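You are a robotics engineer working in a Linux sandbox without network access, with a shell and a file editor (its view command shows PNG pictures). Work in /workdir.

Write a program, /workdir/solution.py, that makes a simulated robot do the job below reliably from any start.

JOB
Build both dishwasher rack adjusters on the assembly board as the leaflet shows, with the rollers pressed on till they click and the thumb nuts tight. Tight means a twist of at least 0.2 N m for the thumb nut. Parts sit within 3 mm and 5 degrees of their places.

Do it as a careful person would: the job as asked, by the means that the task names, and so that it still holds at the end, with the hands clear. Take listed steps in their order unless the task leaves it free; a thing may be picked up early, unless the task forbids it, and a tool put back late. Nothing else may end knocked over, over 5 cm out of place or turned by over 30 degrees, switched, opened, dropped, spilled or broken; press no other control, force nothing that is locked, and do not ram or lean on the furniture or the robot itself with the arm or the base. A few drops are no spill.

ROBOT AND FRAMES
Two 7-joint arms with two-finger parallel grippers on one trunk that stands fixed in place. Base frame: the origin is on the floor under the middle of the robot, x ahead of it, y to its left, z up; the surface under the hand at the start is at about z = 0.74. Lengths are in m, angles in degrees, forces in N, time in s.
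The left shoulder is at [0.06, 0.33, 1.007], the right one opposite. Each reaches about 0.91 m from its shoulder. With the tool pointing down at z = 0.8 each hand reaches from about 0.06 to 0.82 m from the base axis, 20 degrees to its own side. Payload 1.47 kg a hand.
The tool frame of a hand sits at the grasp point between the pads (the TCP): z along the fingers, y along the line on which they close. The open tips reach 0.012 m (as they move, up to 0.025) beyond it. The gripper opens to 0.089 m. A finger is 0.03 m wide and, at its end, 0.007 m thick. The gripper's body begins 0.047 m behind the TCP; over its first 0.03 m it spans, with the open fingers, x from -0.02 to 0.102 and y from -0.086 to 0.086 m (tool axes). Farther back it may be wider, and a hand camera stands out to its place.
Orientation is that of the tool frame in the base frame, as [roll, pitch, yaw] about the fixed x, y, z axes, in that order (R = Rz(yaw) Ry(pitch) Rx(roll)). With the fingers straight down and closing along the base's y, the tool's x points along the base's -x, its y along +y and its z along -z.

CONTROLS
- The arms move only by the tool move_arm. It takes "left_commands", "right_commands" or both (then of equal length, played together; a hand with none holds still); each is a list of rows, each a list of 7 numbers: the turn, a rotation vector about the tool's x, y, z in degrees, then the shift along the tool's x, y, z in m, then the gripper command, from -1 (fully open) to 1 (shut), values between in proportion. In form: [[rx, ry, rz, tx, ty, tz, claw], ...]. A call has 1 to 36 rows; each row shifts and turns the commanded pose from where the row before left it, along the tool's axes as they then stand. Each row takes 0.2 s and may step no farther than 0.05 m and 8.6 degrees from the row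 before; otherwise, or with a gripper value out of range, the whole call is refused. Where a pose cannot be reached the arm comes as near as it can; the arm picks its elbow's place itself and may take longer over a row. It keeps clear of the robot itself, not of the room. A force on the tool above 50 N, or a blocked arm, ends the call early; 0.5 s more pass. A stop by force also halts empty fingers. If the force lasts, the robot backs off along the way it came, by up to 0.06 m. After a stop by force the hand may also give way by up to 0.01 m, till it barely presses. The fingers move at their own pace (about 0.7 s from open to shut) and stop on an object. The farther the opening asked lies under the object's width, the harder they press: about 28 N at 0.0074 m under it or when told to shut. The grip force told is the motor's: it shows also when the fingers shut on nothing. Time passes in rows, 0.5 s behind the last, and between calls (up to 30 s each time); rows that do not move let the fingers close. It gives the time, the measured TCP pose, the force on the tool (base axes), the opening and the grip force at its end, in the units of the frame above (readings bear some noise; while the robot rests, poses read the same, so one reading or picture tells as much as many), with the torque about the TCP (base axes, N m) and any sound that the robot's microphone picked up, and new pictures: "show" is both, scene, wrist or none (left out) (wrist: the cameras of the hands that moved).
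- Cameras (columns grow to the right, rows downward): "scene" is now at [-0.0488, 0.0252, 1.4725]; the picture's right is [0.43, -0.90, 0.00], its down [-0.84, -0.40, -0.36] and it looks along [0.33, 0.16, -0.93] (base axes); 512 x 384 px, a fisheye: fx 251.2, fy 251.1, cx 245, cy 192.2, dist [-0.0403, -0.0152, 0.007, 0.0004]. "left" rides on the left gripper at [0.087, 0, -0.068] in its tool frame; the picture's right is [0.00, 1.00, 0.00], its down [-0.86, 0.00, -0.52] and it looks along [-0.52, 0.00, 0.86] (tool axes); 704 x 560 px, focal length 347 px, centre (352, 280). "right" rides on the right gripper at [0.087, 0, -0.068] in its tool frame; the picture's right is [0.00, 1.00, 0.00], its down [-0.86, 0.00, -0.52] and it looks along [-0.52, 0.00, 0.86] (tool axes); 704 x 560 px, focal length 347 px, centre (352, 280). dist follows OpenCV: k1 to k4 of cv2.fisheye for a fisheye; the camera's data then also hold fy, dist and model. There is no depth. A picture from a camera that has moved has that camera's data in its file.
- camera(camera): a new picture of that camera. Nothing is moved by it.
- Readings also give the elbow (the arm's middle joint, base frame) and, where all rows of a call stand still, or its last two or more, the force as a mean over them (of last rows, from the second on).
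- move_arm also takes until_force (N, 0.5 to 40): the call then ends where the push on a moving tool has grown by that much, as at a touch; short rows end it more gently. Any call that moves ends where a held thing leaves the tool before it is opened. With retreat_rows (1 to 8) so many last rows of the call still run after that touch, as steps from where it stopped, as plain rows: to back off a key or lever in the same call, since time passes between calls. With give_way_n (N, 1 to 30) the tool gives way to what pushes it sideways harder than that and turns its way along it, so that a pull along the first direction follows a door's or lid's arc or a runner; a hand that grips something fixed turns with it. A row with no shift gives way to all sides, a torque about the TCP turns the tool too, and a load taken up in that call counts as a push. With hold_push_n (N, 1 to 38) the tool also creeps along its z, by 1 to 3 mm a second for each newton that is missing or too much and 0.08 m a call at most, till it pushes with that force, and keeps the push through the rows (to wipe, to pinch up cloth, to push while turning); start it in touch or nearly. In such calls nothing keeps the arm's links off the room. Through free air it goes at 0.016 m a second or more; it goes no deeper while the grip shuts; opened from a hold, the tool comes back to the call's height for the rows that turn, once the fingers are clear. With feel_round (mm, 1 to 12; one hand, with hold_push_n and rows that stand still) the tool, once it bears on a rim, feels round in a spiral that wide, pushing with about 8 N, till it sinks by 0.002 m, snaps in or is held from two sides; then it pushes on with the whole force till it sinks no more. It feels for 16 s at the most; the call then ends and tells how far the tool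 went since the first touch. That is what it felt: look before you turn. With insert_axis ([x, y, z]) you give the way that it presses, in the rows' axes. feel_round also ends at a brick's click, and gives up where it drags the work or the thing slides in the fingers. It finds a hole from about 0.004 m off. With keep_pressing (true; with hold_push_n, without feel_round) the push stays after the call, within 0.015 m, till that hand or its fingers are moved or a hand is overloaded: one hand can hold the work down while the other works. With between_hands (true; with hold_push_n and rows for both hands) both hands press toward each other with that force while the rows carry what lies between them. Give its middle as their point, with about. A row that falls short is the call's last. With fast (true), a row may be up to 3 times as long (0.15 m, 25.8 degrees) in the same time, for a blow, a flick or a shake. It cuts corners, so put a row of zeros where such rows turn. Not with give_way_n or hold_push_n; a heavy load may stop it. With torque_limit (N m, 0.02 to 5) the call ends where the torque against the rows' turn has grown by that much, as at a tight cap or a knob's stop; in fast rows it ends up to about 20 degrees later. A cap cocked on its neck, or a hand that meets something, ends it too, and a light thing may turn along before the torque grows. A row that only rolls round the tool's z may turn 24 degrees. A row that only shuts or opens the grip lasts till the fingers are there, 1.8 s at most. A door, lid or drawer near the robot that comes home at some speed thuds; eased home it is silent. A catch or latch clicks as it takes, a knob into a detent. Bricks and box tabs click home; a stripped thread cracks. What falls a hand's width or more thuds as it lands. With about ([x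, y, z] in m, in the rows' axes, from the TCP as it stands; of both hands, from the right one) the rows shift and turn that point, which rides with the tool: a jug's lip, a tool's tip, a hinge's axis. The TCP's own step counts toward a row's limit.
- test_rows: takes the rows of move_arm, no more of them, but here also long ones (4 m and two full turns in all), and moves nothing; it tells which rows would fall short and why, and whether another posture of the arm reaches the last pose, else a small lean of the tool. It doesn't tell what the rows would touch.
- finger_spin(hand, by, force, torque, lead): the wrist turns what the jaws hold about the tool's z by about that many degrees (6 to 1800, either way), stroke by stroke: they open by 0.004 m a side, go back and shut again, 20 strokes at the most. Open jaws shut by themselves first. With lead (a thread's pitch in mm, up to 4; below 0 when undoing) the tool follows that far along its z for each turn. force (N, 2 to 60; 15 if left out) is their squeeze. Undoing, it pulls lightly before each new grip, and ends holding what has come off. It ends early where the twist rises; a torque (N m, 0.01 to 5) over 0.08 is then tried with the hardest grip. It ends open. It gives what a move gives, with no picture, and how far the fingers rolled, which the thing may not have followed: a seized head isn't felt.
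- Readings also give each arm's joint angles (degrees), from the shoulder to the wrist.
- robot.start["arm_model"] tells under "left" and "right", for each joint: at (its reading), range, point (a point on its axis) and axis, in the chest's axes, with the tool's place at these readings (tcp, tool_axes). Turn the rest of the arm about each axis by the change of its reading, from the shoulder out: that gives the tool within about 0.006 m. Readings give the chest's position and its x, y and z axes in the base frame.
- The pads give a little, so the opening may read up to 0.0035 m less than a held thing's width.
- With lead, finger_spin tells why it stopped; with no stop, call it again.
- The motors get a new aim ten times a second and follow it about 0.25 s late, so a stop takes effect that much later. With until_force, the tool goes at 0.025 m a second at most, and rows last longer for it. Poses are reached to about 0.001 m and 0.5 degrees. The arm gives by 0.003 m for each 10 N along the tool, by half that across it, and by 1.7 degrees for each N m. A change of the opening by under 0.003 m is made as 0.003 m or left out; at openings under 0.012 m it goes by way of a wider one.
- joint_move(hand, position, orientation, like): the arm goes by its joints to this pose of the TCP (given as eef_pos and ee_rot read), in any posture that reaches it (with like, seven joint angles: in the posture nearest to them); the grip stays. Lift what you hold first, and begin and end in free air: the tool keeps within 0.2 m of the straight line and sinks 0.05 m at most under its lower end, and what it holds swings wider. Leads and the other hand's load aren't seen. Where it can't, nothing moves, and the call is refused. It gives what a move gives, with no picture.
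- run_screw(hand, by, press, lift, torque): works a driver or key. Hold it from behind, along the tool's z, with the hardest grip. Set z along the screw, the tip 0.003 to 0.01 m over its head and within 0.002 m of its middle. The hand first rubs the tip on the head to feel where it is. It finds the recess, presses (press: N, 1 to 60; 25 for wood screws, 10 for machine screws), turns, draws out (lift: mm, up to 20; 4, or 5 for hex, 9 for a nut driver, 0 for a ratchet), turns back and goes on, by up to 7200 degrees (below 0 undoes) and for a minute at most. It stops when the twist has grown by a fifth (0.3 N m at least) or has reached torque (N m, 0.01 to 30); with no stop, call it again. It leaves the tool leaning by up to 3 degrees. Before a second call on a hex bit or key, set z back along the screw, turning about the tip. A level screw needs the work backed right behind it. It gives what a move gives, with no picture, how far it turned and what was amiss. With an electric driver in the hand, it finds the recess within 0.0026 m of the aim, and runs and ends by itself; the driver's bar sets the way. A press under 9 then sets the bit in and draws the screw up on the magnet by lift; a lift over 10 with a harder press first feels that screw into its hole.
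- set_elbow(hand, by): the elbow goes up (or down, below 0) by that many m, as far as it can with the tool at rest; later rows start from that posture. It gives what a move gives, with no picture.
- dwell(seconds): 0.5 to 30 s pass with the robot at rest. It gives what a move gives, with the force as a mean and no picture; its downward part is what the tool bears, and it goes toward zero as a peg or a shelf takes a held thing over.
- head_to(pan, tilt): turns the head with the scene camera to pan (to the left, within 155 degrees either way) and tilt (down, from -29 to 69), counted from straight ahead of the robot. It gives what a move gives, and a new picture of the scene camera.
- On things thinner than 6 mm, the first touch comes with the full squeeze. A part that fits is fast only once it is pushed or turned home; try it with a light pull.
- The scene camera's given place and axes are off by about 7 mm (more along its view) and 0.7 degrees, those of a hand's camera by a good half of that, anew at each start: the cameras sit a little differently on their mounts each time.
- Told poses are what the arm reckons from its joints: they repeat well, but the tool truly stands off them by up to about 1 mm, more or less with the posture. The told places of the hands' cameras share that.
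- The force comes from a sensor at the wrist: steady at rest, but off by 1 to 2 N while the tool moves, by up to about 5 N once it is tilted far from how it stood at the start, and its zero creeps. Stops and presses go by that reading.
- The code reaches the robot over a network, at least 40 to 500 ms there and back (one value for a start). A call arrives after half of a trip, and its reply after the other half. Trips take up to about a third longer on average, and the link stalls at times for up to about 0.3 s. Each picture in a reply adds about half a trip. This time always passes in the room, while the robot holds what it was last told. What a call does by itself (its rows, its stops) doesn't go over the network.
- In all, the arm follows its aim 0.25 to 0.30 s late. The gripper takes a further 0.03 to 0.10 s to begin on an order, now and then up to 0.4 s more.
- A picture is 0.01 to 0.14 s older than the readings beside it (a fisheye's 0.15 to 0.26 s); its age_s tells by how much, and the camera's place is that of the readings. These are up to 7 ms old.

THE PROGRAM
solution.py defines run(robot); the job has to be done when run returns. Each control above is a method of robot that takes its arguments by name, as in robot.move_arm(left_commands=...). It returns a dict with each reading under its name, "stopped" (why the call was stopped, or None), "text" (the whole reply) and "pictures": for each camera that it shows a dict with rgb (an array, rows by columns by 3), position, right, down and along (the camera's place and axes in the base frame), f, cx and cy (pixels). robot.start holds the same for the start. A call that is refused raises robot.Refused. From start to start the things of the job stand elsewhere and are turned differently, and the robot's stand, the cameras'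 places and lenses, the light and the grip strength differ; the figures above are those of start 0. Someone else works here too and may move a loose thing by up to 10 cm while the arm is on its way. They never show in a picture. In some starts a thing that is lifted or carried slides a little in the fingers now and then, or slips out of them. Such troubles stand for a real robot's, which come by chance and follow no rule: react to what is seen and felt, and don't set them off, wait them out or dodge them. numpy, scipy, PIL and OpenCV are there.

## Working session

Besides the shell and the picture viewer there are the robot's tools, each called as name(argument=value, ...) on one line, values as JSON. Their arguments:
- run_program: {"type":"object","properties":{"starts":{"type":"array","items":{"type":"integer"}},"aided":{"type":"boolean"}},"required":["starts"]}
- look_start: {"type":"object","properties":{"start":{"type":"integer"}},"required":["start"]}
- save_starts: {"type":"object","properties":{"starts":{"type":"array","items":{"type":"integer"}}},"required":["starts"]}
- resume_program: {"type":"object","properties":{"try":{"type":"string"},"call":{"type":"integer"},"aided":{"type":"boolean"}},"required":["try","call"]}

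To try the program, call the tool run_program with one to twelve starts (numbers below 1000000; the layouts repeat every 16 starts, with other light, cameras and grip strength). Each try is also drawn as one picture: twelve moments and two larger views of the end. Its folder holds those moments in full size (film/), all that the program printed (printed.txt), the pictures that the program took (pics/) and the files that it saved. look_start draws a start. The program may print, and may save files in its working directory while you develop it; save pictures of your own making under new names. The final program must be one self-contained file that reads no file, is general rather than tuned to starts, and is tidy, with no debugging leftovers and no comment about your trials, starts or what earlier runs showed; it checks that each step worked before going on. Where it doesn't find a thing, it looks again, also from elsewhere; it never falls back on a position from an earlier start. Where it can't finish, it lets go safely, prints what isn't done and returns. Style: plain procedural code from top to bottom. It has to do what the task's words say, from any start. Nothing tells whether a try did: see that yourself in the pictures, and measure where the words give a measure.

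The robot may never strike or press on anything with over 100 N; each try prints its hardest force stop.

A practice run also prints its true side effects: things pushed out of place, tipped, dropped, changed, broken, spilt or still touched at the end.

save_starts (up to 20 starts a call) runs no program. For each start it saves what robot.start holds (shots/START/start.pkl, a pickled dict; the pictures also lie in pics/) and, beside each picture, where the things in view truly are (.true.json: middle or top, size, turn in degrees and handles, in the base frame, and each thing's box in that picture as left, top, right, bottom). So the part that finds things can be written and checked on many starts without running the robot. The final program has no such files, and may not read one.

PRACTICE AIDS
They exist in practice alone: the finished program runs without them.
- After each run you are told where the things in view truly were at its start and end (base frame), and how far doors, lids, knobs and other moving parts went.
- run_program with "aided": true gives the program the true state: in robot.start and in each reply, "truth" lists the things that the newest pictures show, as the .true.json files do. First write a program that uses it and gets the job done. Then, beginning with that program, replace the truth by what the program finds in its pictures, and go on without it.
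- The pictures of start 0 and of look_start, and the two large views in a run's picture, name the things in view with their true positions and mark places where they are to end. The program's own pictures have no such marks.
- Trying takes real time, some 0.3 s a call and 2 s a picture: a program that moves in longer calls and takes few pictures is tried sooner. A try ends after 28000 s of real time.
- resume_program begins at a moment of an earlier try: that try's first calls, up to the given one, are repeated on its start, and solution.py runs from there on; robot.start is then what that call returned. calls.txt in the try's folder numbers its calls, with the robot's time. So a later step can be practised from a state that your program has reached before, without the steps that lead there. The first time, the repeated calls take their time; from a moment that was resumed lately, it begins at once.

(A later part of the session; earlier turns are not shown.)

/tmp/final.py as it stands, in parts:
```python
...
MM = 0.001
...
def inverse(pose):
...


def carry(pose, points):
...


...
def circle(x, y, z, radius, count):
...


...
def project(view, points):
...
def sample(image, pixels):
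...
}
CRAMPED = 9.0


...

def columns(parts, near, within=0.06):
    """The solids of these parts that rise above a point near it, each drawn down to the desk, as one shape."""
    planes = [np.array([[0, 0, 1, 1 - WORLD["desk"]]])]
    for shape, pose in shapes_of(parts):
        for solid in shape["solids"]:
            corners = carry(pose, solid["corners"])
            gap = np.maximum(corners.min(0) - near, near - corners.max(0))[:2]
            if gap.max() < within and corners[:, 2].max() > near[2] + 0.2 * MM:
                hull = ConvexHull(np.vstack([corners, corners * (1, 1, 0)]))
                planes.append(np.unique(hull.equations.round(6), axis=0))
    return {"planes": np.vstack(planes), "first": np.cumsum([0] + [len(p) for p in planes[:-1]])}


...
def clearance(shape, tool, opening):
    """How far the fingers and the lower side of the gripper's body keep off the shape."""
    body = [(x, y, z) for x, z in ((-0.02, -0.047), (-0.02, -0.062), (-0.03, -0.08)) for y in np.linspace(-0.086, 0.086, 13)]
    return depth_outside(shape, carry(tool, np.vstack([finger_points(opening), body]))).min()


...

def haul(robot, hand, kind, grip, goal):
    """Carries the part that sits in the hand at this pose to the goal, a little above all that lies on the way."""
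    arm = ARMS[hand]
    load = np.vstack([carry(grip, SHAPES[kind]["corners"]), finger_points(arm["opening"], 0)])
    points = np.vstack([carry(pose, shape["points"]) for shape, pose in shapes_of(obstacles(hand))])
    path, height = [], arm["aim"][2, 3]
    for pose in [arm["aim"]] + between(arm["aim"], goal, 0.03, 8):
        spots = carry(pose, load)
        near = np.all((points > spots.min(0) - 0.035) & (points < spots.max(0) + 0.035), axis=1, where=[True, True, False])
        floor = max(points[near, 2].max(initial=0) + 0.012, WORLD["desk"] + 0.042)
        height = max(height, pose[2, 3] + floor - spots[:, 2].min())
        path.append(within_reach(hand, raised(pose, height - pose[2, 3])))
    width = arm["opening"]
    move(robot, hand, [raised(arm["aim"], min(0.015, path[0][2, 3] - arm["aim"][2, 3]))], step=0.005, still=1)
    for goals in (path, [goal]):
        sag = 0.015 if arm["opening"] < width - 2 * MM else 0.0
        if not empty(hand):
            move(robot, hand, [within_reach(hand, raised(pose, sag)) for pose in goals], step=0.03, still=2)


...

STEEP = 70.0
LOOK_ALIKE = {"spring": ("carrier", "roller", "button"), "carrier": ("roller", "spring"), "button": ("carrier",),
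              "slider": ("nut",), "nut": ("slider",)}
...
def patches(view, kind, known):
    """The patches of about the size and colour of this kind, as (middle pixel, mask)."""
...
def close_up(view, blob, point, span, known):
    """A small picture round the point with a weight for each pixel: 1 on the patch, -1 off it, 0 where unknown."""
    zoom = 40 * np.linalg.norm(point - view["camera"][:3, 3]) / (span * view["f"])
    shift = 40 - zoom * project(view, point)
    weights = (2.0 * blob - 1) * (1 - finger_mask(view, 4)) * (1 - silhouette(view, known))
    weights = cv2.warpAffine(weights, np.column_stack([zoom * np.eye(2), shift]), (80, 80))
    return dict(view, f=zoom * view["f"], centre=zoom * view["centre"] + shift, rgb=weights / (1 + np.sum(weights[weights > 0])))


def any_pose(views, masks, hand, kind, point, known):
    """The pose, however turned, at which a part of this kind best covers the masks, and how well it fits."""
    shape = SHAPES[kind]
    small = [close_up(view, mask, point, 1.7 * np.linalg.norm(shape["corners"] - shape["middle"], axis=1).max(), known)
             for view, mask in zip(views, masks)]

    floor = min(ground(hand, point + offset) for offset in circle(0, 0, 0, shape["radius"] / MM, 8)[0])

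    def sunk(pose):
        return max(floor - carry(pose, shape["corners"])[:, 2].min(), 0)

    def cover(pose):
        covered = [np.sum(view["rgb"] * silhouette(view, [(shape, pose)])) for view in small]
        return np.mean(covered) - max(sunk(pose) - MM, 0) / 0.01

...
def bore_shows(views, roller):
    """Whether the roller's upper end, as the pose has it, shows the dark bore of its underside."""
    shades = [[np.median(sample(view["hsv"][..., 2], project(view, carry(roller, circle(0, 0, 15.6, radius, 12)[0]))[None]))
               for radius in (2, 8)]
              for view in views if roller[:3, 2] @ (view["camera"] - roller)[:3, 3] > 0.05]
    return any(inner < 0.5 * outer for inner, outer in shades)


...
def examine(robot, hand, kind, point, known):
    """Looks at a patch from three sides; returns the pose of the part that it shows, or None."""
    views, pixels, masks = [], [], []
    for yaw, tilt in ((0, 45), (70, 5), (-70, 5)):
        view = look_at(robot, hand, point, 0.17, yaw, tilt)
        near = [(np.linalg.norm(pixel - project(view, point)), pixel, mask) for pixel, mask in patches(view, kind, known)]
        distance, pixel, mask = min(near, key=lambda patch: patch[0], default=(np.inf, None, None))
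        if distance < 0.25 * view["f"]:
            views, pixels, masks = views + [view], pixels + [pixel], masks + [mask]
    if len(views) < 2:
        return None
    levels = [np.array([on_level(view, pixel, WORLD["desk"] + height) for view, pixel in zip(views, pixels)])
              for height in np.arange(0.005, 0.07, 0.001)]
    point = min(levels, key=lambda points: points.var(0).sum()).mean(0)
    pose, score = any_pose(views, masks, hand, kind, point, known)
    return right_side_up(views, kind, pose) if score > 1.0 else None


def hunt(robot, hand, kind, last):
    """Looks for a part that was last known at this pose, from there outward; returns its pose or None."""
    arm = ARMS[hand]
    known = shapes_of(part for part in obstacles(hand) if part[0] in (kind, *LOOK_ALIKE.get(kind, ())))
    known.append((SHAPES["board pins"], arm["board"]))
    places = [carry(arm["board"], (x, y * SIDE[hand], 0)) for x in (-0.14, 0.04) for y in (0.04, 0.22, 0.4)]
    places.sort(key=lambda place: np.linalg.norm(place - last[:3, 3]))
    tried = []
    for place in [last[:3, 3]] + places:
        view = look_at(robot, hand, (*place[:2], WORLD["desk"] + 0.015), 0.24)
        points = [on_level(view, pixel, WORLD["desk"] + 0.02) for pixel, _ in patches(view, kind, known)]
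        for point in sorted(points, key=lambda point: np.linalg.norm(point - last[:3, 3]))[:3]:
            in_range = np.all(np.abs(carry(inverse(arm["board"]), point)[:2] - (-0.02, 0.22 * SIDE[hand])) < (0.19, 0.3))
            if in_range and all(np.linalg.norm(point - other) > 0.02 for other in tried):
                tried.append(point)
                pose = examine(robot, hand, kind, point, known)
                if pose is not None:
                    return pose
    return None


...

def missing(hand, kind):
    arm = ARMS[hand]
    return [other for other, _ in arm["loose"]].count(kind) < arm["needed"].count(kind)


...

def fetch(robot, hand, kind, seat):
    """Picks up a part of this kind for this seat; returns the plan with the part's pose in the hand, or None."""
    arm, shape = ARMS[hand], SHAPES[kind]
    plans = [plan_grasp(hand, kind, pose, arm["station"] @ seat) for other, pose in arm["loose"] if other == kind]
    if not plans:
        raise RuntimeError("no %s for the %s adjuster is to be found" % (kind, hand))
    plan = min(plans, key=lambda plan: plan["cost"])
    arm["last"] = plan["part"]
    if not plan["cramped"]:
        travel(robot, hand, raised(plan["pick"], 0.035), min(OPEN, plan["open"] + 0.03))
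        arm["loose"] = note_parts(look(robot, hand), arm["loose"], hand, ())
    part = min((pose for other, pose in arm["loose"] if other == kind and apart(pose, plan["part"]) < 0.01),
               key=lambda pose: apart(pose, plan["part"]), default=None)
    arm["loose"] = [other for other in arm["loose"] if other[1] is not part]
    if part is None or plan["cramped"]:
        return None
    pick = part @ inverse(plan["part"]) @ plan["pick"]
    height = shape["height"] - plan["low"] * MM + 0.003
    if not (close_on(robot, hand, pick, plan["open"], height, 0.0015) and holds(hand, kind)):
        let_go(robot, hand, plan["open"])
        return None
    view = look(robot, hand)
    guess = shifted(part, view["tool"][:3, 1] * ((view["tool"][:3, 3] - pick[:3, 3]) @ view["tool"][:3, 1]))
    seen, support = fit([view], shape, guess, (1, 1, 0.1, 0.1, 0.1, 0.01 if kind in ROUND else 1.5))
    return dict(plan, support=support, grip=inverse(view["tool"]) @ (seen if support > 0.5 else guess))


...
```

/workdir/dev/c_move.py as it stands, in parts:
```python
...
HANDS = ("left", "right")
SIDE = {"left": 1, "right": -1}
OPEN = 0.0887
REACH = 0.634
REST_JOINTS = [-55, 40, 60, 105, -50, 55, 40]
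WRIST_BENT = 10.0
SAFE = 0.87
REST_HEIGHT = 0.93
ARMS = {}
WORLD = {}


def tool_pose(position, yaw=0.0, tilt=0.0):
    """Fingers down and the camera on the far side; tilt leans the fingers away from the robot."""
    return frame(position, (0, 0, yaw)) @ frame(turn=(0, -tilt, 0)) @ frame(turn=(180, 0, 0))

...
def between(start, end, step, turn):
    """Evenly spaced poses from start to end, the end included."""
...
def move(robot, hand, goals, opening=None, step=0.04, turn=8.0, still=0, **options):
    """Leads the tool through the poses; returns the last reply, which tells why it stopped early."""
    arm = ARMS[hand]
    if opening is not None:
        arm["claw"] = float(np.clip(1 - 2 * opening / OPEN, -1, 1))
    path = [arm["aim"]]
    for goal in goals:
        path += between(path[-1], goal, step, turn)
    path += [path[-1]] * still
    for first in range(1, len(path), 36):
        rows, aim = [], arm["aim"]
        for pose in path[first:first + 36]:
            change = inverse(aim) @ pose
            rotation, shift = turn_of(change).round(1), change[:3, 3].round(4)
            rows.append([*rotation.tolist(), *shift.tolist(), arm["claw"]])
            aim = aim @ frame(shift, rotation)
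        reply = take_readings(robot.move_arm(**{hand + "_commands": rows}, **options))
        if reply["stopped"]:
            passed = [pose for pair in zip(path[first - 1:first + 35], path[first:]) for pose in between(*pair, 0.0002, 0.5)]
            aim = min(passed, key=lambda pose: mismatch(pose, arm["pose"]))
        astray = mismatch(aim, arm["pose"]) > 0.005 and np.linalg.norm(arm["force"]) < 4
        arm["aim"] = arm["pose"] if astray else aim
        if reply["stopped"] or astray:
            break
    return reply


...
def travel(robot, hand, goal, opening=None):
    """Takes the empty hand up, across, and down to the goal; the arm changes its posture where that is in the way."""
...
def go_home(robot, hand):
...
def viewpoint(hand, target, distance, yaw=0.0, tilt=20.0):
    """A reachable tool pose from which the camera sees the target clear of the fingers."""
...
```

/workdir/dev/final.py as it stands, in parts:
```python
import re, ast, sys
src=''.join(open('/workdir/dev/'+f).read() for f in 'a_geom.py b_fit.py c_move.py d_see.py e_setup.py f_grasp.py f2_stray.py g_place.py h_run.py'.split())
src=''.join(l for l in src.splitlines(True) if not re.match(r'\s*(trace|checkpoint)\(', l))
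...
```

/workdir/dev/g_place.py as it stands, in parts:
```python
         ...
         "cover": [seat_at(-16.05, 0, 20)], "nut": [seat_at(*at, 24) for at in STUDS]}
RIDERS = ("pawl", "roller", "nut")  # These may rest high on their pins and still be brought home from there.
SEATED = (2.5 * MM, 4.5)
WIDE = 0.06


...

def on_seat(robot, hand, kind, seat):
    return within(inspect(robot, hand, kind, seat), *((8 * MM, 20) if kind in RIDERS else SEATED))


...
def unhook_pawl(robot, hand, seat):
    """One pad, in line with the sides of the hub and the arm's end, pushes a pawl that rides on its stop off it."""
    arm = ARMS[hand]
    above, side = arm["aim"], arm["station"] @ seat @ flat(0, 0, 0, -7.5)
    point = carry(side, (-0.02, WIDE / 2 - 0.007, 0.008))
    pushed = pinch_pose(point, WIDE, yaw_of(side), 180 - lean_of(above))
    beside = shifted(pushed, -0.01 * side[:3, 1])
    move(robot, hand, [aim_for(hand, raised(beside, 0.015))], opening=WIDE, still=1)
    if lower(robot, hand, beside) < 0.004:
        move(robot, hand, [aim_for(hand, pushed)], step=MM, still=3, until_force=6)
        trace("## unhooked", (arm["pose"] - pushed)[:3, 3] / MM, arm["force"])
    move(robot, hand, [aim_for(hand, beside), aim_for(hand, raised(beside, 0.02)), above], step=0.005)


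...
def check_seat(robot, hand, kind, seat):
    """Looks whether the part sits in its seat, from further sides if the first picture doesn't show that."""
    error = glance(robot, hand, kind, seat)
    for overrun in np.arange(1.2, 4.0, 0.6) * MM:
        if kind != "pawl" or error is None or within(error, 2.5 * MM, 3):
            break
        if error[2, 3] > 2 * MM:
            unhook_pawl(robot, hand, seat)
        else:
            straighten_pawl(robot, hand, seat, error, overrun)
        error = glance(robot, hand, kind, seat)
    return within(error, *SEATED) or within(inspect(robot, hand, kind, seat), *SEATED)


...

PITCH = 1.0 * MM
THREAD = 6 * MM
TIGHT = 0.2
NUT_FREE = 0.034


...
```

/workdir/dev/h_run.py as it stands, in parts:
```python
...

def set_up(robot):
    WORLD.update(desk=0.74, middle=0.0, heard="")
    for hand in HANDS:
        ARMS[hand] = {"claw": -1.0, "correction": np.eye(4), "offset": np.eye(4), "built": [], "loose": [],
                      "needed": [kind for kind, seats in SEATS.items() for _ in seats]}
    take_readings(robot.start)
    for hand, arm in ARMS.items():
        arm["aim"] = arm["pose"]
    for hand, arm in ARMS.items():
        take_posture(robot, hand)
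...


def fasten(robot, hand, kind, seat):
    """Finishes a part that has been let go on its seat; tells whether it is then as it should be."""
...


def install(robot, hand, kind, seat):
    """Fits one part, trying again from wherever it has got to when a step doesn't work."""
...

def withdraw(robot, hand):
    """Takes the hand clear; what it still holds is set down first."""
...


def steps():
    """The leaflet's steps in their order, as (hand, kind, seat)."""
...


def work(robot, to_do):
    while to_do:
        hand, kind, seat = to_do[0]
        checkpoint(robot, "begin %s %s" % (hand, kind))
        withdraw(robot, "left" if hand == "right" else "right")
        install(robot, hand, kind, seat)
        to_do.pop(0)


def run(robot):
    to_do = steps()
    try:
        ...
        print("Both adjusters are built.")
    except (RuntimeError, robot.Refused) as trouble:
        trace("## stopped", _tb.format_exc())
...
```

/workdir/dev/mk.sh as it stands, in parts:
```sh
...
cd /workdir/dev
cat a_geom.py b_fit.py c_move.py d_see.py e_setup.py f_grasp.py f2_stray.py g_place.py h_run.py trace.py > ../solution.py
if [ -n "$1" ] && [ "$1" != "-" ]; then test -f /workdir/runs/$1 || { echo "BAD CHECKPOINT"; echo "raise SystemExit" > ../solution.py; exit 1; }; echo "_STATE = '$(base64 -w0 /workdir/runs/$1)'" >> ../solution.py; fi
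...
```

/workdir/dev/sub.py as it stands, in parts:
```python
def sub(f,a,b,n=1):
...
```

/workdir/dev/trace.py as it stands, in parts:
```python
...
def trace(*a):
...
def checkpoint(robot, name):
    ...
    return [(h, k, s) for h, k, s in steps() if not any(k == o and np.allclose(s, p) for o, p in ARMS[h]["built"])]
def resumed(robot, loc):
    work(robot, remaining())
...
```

```bash
cd /workdir/dev; python - <<'E'
from sub import sub
# long lines
sub('c_move.py','''            passed = [pose for pair in zip(path[first - 1:first + 35], path[first:]) for pose in between(*pair, 0.0002, 0.5)]
''','''            legs = zip(path[first - 1:first + 35], path[first:])
            passed = [pose for leg in legs for pose in between(*leg, 0.0002, 0.5)]
''')
sub('f_grasp.py','''    body = [(x, y, z) for x, z in ((-0.02, -0.047), (-0.02, -0.062), (-0.03, -0.08)) for y in np.linspace(-0.086, 0.086, 13)]
''','''    body = [(x, y, z) for x, z in ((-0.02, -0.047), (-0.02, -0.062), (-0.03, -0.08))
            for y in np.linspace(-0.086, 0.086, 13)]
''')
sub('f_grasp.py','''        near = np.all((points > spots.min(0) - 0.035) & (points < spots.max(0) + 0.035), axis=1, where=[True, True, False])
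''','''        near = ((points > spots.min(0) - 0.035) & (points < spots.max(0) + 0.035))[:, :2].all(1)
''')
sub('f2_stray.py','''    return dict(view, f=zoom * view["f"], centre=zoom * view["centre"] + shift, rgb=weights / (1 + np.sum(weights[weights > 0])))
''','''    weights /= 1 + np.sum(weights[weights > 0])
    return dict(view, f=zoom * view["f"], centre=zoom * view["centre"] + shift, rgb=weights)
''')
sub('f2_stray.py','''    shades = [[np.median(sample(view["hsv"][..., 2], project(view, carry(roller, circle(0, 0, 15.6, radius, 12)[0]))[None]))
               for radius in (2, 8)]
''','''    rings = [carry(roller, circle(0, 0, 15.6, radius, 12)[0]) for radius in (2, 8)]
    shades = [[np.median(sample(view["hsv"][..., 2], project(view, ring)[None])) for ring in rings]
''')
sub('f2_stray.py','''        near = [(np.linalg.norm(pixel - project(view, point)), pixel, mask) for pixel, mask in patches(view, kind, known)]
''','''        expected = project(view, point)
        near = [(np.linalg.norm(pixel - expected), pixel, mask) for pixel, mask in patches(view, kind, known)]
''')
sub('f2_stray.py','''            in_range = np.all(np.abs(carry(inverse(arm["board"]), point)[:2] - (-0.02, 0.22 * SIDE[hand])) < (0.19, 0.3))
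''','''            x, y, _ = carry(inverse(arm["board"]), point)
            in_range = -0.21 < x < 0.17 and -0.08 < y * SIDE[hand] < 0.52
''')
sub('f2_stray.py','''for view, mask in zip(views, masks)]

    floor =''','''for view, mask in zip(views, masks)]
    floor =''')
sub('f_grasp.py','def columns(parts, near, within=0.06):','def columns(parts, near, span):')
sub('f_grasp.py','gap.max() < within and','gap.max() < span and')
# move fetch and restock
s=open('f2_stray.py').read()
a=s.index('def missing('); b=s.index('def fetch(')
restock, fetch = s[a:b], s[b:]
open('f2_stray.py','w').write(s[:a].rstrip('\n')+'\n')
g=open('f_grasp.py').read()
a=g.index('def haul(')
open('f_grasp.py','w').write(g[:a]+fetch.rstrip('\n')+'\n\n\n'+g[a:])
sub('h_run.py','def fasten(',restock+'def fasten(')
sub('h_run.py','''def work(robot, to_do):
    while to_do:
        hand, kind, seat = to_do[0]
        checkpoint(robot, "begin %s %s" % (hand, kind))
        withdraw(robot, "left" if hand == "right" else "right")
        install(robot, hand, kind, seat)
        to_do.pop(0)


''','')
sub('h_run.py','''        work(robot, to_do)
''','''        while to_do:
            hand, kind, seat = to_do[0]
            checkpoint(robot, "begin %s %s" % (hand, kind))
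            withdraw(robot, "left" if hand == "right" else "right")
            install(robot, hand, kind, seat)
            to_do.pop(0)
''')
sub('h_run.py','except (RuntimeError, robot.Refused) as trouble:','except Exception as trouble:')
sub('h_run.py','''    for hand in HANDS:
        withdraw(robot, hand)
''','''    for hand in HANDS:
        try:
            withdraw(robot, hand)
        except (RuntimeError, robot.Refused) as trouble:
            print("The %s hand is not back at rest: %s" % (hand, trouble))
''')
# withdraw before set_up
s=open('h_run.py').read()
a=s.index('def withdraw('); b=s.index('def steps(')
w=s[a:b]; s=s[:a]+s[b:]
s=s.replace('def set_up(robot):\n', w+'def set_up(robot):\n    """Takes both arms to their working posture and finds the board, the trays and the parts."""\n')
open('h_run.py','w').write(s)
sub('c_move.py','''OPEN = 0.0887
REACH = 0.634
REST_JOINTS = [-55, 40, 60, 105, -50, 55, 40]
WRIST_BENT = 10.0
SAFE = 0.87
REST_HEIGHT = 0.93
ARMS = {}
WORLD = {}
''','''OPEN = 0.0887
REACH = 0.634  # from the shoulder to the wrist
REST_JOINTS = [-55, 40, 60, 105, -50, 55, 40]
WRIST_BENT = 10.0  # the least angle of the sixth joint from which the hand still turns freely
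SAFE = 0.87  # the height at which an empty hand clears all that is on the desk
REST_HEIGHT = 0.93

# For each hand: its readings ("pose", "force", ...), what it was last told ("aim", "claw"), its camera ("mount",
# "correction"), where it sees the "board", its "tray" and its carrier ("station"), and its parts ("loose", "needed",
# "built"). WORLD holds the desk's height, the middle of the workplace and what has been heard.
ARMS = {}
WORLD = {}
''')
sub('trace.py','def resumed(robot, loc):','''def work(robot, to_do):
    for hand, kind, seat in to_do:
        checkpoint(robot, "begin %s %s" % (hand, kind))
        withdraw(robot, "left" if hand == "right" else "right")
        install(robot, hand, kind, seat)
def resumed(robot, loc):''')
sub('g_place.py','''RIDERS = ("pawl", "roller", "nut")  # These may rest high on their pins and still be brought home from there.
SEATED = (2.5 * MM, 4.5)
WIDE = 0.06
''','''SEATED = (2.5 * MM, 4.5)  # the shift and the turn within which a part counts as in its seat
RIDERS = ("pawl", "roller", "nut")  # these may rest high on their pins and still be brought home from there
WIDE = 0.06  # an opening that leaves the view of a seat free
''')
sub('g_place.py','''def on_seat(robot, hand, kind, seat):
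''','''def on_seat(robot, hand, kind, seat):
    """Whether the part is in its seat, or on its pin and only still to be brought home."""
''')
sub('g_place.py','''    """Looks whether the part sits in its seat, from further sides if the first picture doesn't show that."""''','''    """Looks whether the part sits in its seat, from further sides if need be; a pawl is first set straight."""''')
sub('g_place.py','''    """One pad, in line with the sides of the hub and the arm's end, pushes a pawl that rides on its stop off it."""''','''    """Pushes a pawl that rides on its stop back into line, with one pad laid along its hub and the end of its arm."""''')
sub('g_place.py','''PITCH = 1.0 * MM
THREAD = 6 * MM
TIGHT = 0.2
NUT_FREE = 0.034
''','''PITCH = 1.0 * MM
THREAD = 6 * MM  # how far a nut runs down its stud
TIGHT = 0.2  # N m
NUT_FREE = 0.034  # an opening at which the pads pass round a nut
''')
sub('f_grasp.py','CRAMPED = 9.0\n','CRAMPED = 9.0  # the cost above which the fingers have no room at a part\n')
sub('f2_stray.py','STEEP = 70.0\n','STEEP = 70.0  # the most that the hand is tilted to stand a part up\n')
E
python final.py /tmp/final.py; sed -n '/^# -* the job/,$p' /tmp/final.py; grep -n "columns(" /tmp/final.py
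cat > xend.py <<'E'
_run2 = run
def run(robot):
    _run2(robot)
    for hand in HANDS:
        if ARMS[hand]['needed']: continue
        seen = {}
        for yaw, tilt in ((0, 55), (75, 40), (-75, 40)):
            travel(robot, hand, viewpoint(hand, carry(ARMS[hand]['station'], (-0.01, 0, 0.015)), 0.17, yaw, tilt), OPEN)
            t = robot.camera(camera=hand).get('truth') or []
            for x in t:
                if abs(x['centre'][1] - ARMS[hand]['station'][1, 3]) < 0.07 and x['centre'][2] > 0.765:
                    seen[x['name'], round(x['centre'][0], 2), round(x['centre'][1], 2)] = (x['name'], x['centre'], x['yaw'])
            go_home(robot, hand)
        t = [x for x in t if 'board' in x['name']]
        trace('END', hand, list(seen.values()) + [(x['name'], x['centre'], x['yaw']) for x in t])
E
./mk.sh - xend.py
```

```text
undefined set()
1742 lines
# ---------------------------------------------------------------- the job

def withdraw(robot, hand):
    """Takes the hand clear; what it still holds is set down first."""
    arm = ARMS[hand]
    if arm["claw"] == 1 and not empty(hand):
        lower(robot, hand, raised(arm["aim"], WORLD["desk"] - arm["aim"][2, 3]), step=0.004)
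        let_go(robot, hand, arm["opening"] + 0.008)
    if apart(arm["aim"], rest_pose(hand)) > 0.01:
        travel(robot, hand, rest_pose(hand))


def set_up(robot):
    """Takes both arms to their working posture and finds the board, the trays and the parts."""
    WORLD.update(desk=0.74, middle=0.0, heard="")
    for hand in HANDS:
        ARMS[hand] = {"claw": -1.0, "correction": np.eye(4), "offset": np.eye(4), "built": [], "loose": [],
                      "needed": [kind for kind, seats in SEATS.items() for _ in seats]}
    take_readings(robot.start)
    for hand, arm in ARMS.items():
        arm["aim"] = arm["pose"]
    for hand, arm in ARMS.items():
        take_posture(robot, hand)
        rest(robot, hand, 4)
        arm["mount"] = inverse(arm["pose"]) @ told_camera(robot.camera(camera=hand)["pictures"][hand])
    board = find_board(robot)
    WORLD["middle"] = board[1, 3]
    withdraw(robot, "right")
    for hand, arm in ARMS.items():
        calibrate(robot, hand, board)
        arm["station"], arm["home"] = outline_of(hand), arm["board"]
        find_tray(robot, hand)
        survey(robot, hand)
        travel(robot, hand, rest_pose(hand))


def missing(hand, kind):
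    arm = ARMS[hand]
    return [other for other, _ in arm["loose"]].count(kind) < arm["needed"].count(kind)


def restock(robot, hand, kind, seat):
    """Finds a missing part and rights it till it lies ready to be taken; tells whether it is on its seat instead."""
    arm, failed = ARMS[hand], []
    for _ in range(12):
        if apart(arm["last"], arm["station"] @ seat) < 0.04 and on_seat(robot, hand, kind, seat):
            return True
        part = hunt(robot, hand, kind, arm["last"])
        if part is None:
            find_tray(robot, hand)
            survey(robot, hand)
            break
        level = flat(*part[:2, 3], ground(hand, part[:3, 3]), 0 if kind in ROUND else yaw_of(part))
        if (lean_of(part) < (15 if kind in ROUND else 5) and abs(part[2, 3] - level[2, 3]) < 0.003
                and not plan_grasp(hand, kind, level, arm["station"] @ seat)["cramped"]):
            arm["loose"].append((kind, level))
            break
        if plan_pinch(hand, kind, part, failed)[0] > CRAMPED:
            make_room(robot, hand, kind, part)
        relay(robot, hand, kind, part, failed)
    return False


def fasten(robot, hand, kind, seat):
    """Finishes a part that has been let go on its seat; tells whether it is then as it should be."""
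    if kind == "nut":
        return screw_down(robot, hand, seat)
    lift(robot, hand, 0.035)
    return press_roller(robot, hand, seat) if kind == "roller" else check_seat(robot, hand, kind, seat)


def install(robot, hand, kind, seat):
    """Fits one part, trying again from wherever it has got to when a step doesn't work."""
    arm = ARMS[hand]
    arm["last"], WORLD["heard"] = arm["tray"], ""
    for attempt in range(10):
        placed = missing(hand, kind) and restock(robot, hand, kind, seat)
        if placed:
            place = arm["station"] @ seat
            above = raised(plan_grasp(hand, kind, place, place)["place"], 0.02)
            travel(robot, hand, above, NUT_FREE)
            steer(robot, hand, above)
        else:
            plan = fetch(robot, hand, kind, seat)
            placed = plan and bring(robot, hand, kind, plan, seat, wary=attempt % 4 < 3)
        if placed and fasten(robot, hand, kind, seat):
            break
    else:
        raise RuntimeError("the %s of the %s adjuster doesn't go in" % (kind, hand))
    arm["built"].append((kind, seat))
    arm["needed"].remove(kind)
    if not arm["needed"]:
        square_up(robot, hand, seat)
    if kind == "nut":
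        go_home(robot, hand)


def steps():
    """The leaflet's steps in their order, as (hand, kind, seat)."""
    order = [(hand, kind) for kind in ("carrier", "roller") for hand in HANDS]
    order += [("left", kind) for kind in ("slider", "spring", "pawl", "button", "cover", "nut")]
    order += [("right", kind) for kind in ("slider", "pawl", "spring", "button", "cover", "nut")]
    return [(hand, kind, seat) for hand, kind in order for seat in SEATS[kind]]


def run(robot):
    to_do = steps()
    try:
        set_up(robot)
        while to_do:
            hand, kind, seat = to_do[0]
            withdraw(robot, "left" if hand == "right" else "right")
            install(robot, hand, kind, seat)
            to_do.pop(0)
        print("Both adjusters are built.")
    except Exception as trouble:
        print("Stopped:", trouble)
        print("Not done:", ", ".join("%s %s" % step[:2] for step in to_do))
    for hand in HANDS:
        try:
            withdraw(robot, hand)
        except (RuntimeError, robot.Refused) as trouble:
            print("The %s hand is not back at rest: %s" % (hand, trouble))
874:def columns(parts, near, span):
947:    ends = [(part, columns(things, part[:3, 3], 0.08), (2, 3.5, 5)),
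948:            (raised(seat, grip["drop"] * MM), columns(things, seat[:3, 3], 0.08), (2, 3) if width > 0.0125 else (6,))]
1192:    around = columns(obstacles(hand), np.array([*middle[:2], bottom - 0.003]), 0.08)
1230:    around = columns(obstacles(hand), arm["tray"][:3, 3], 0.25)
```

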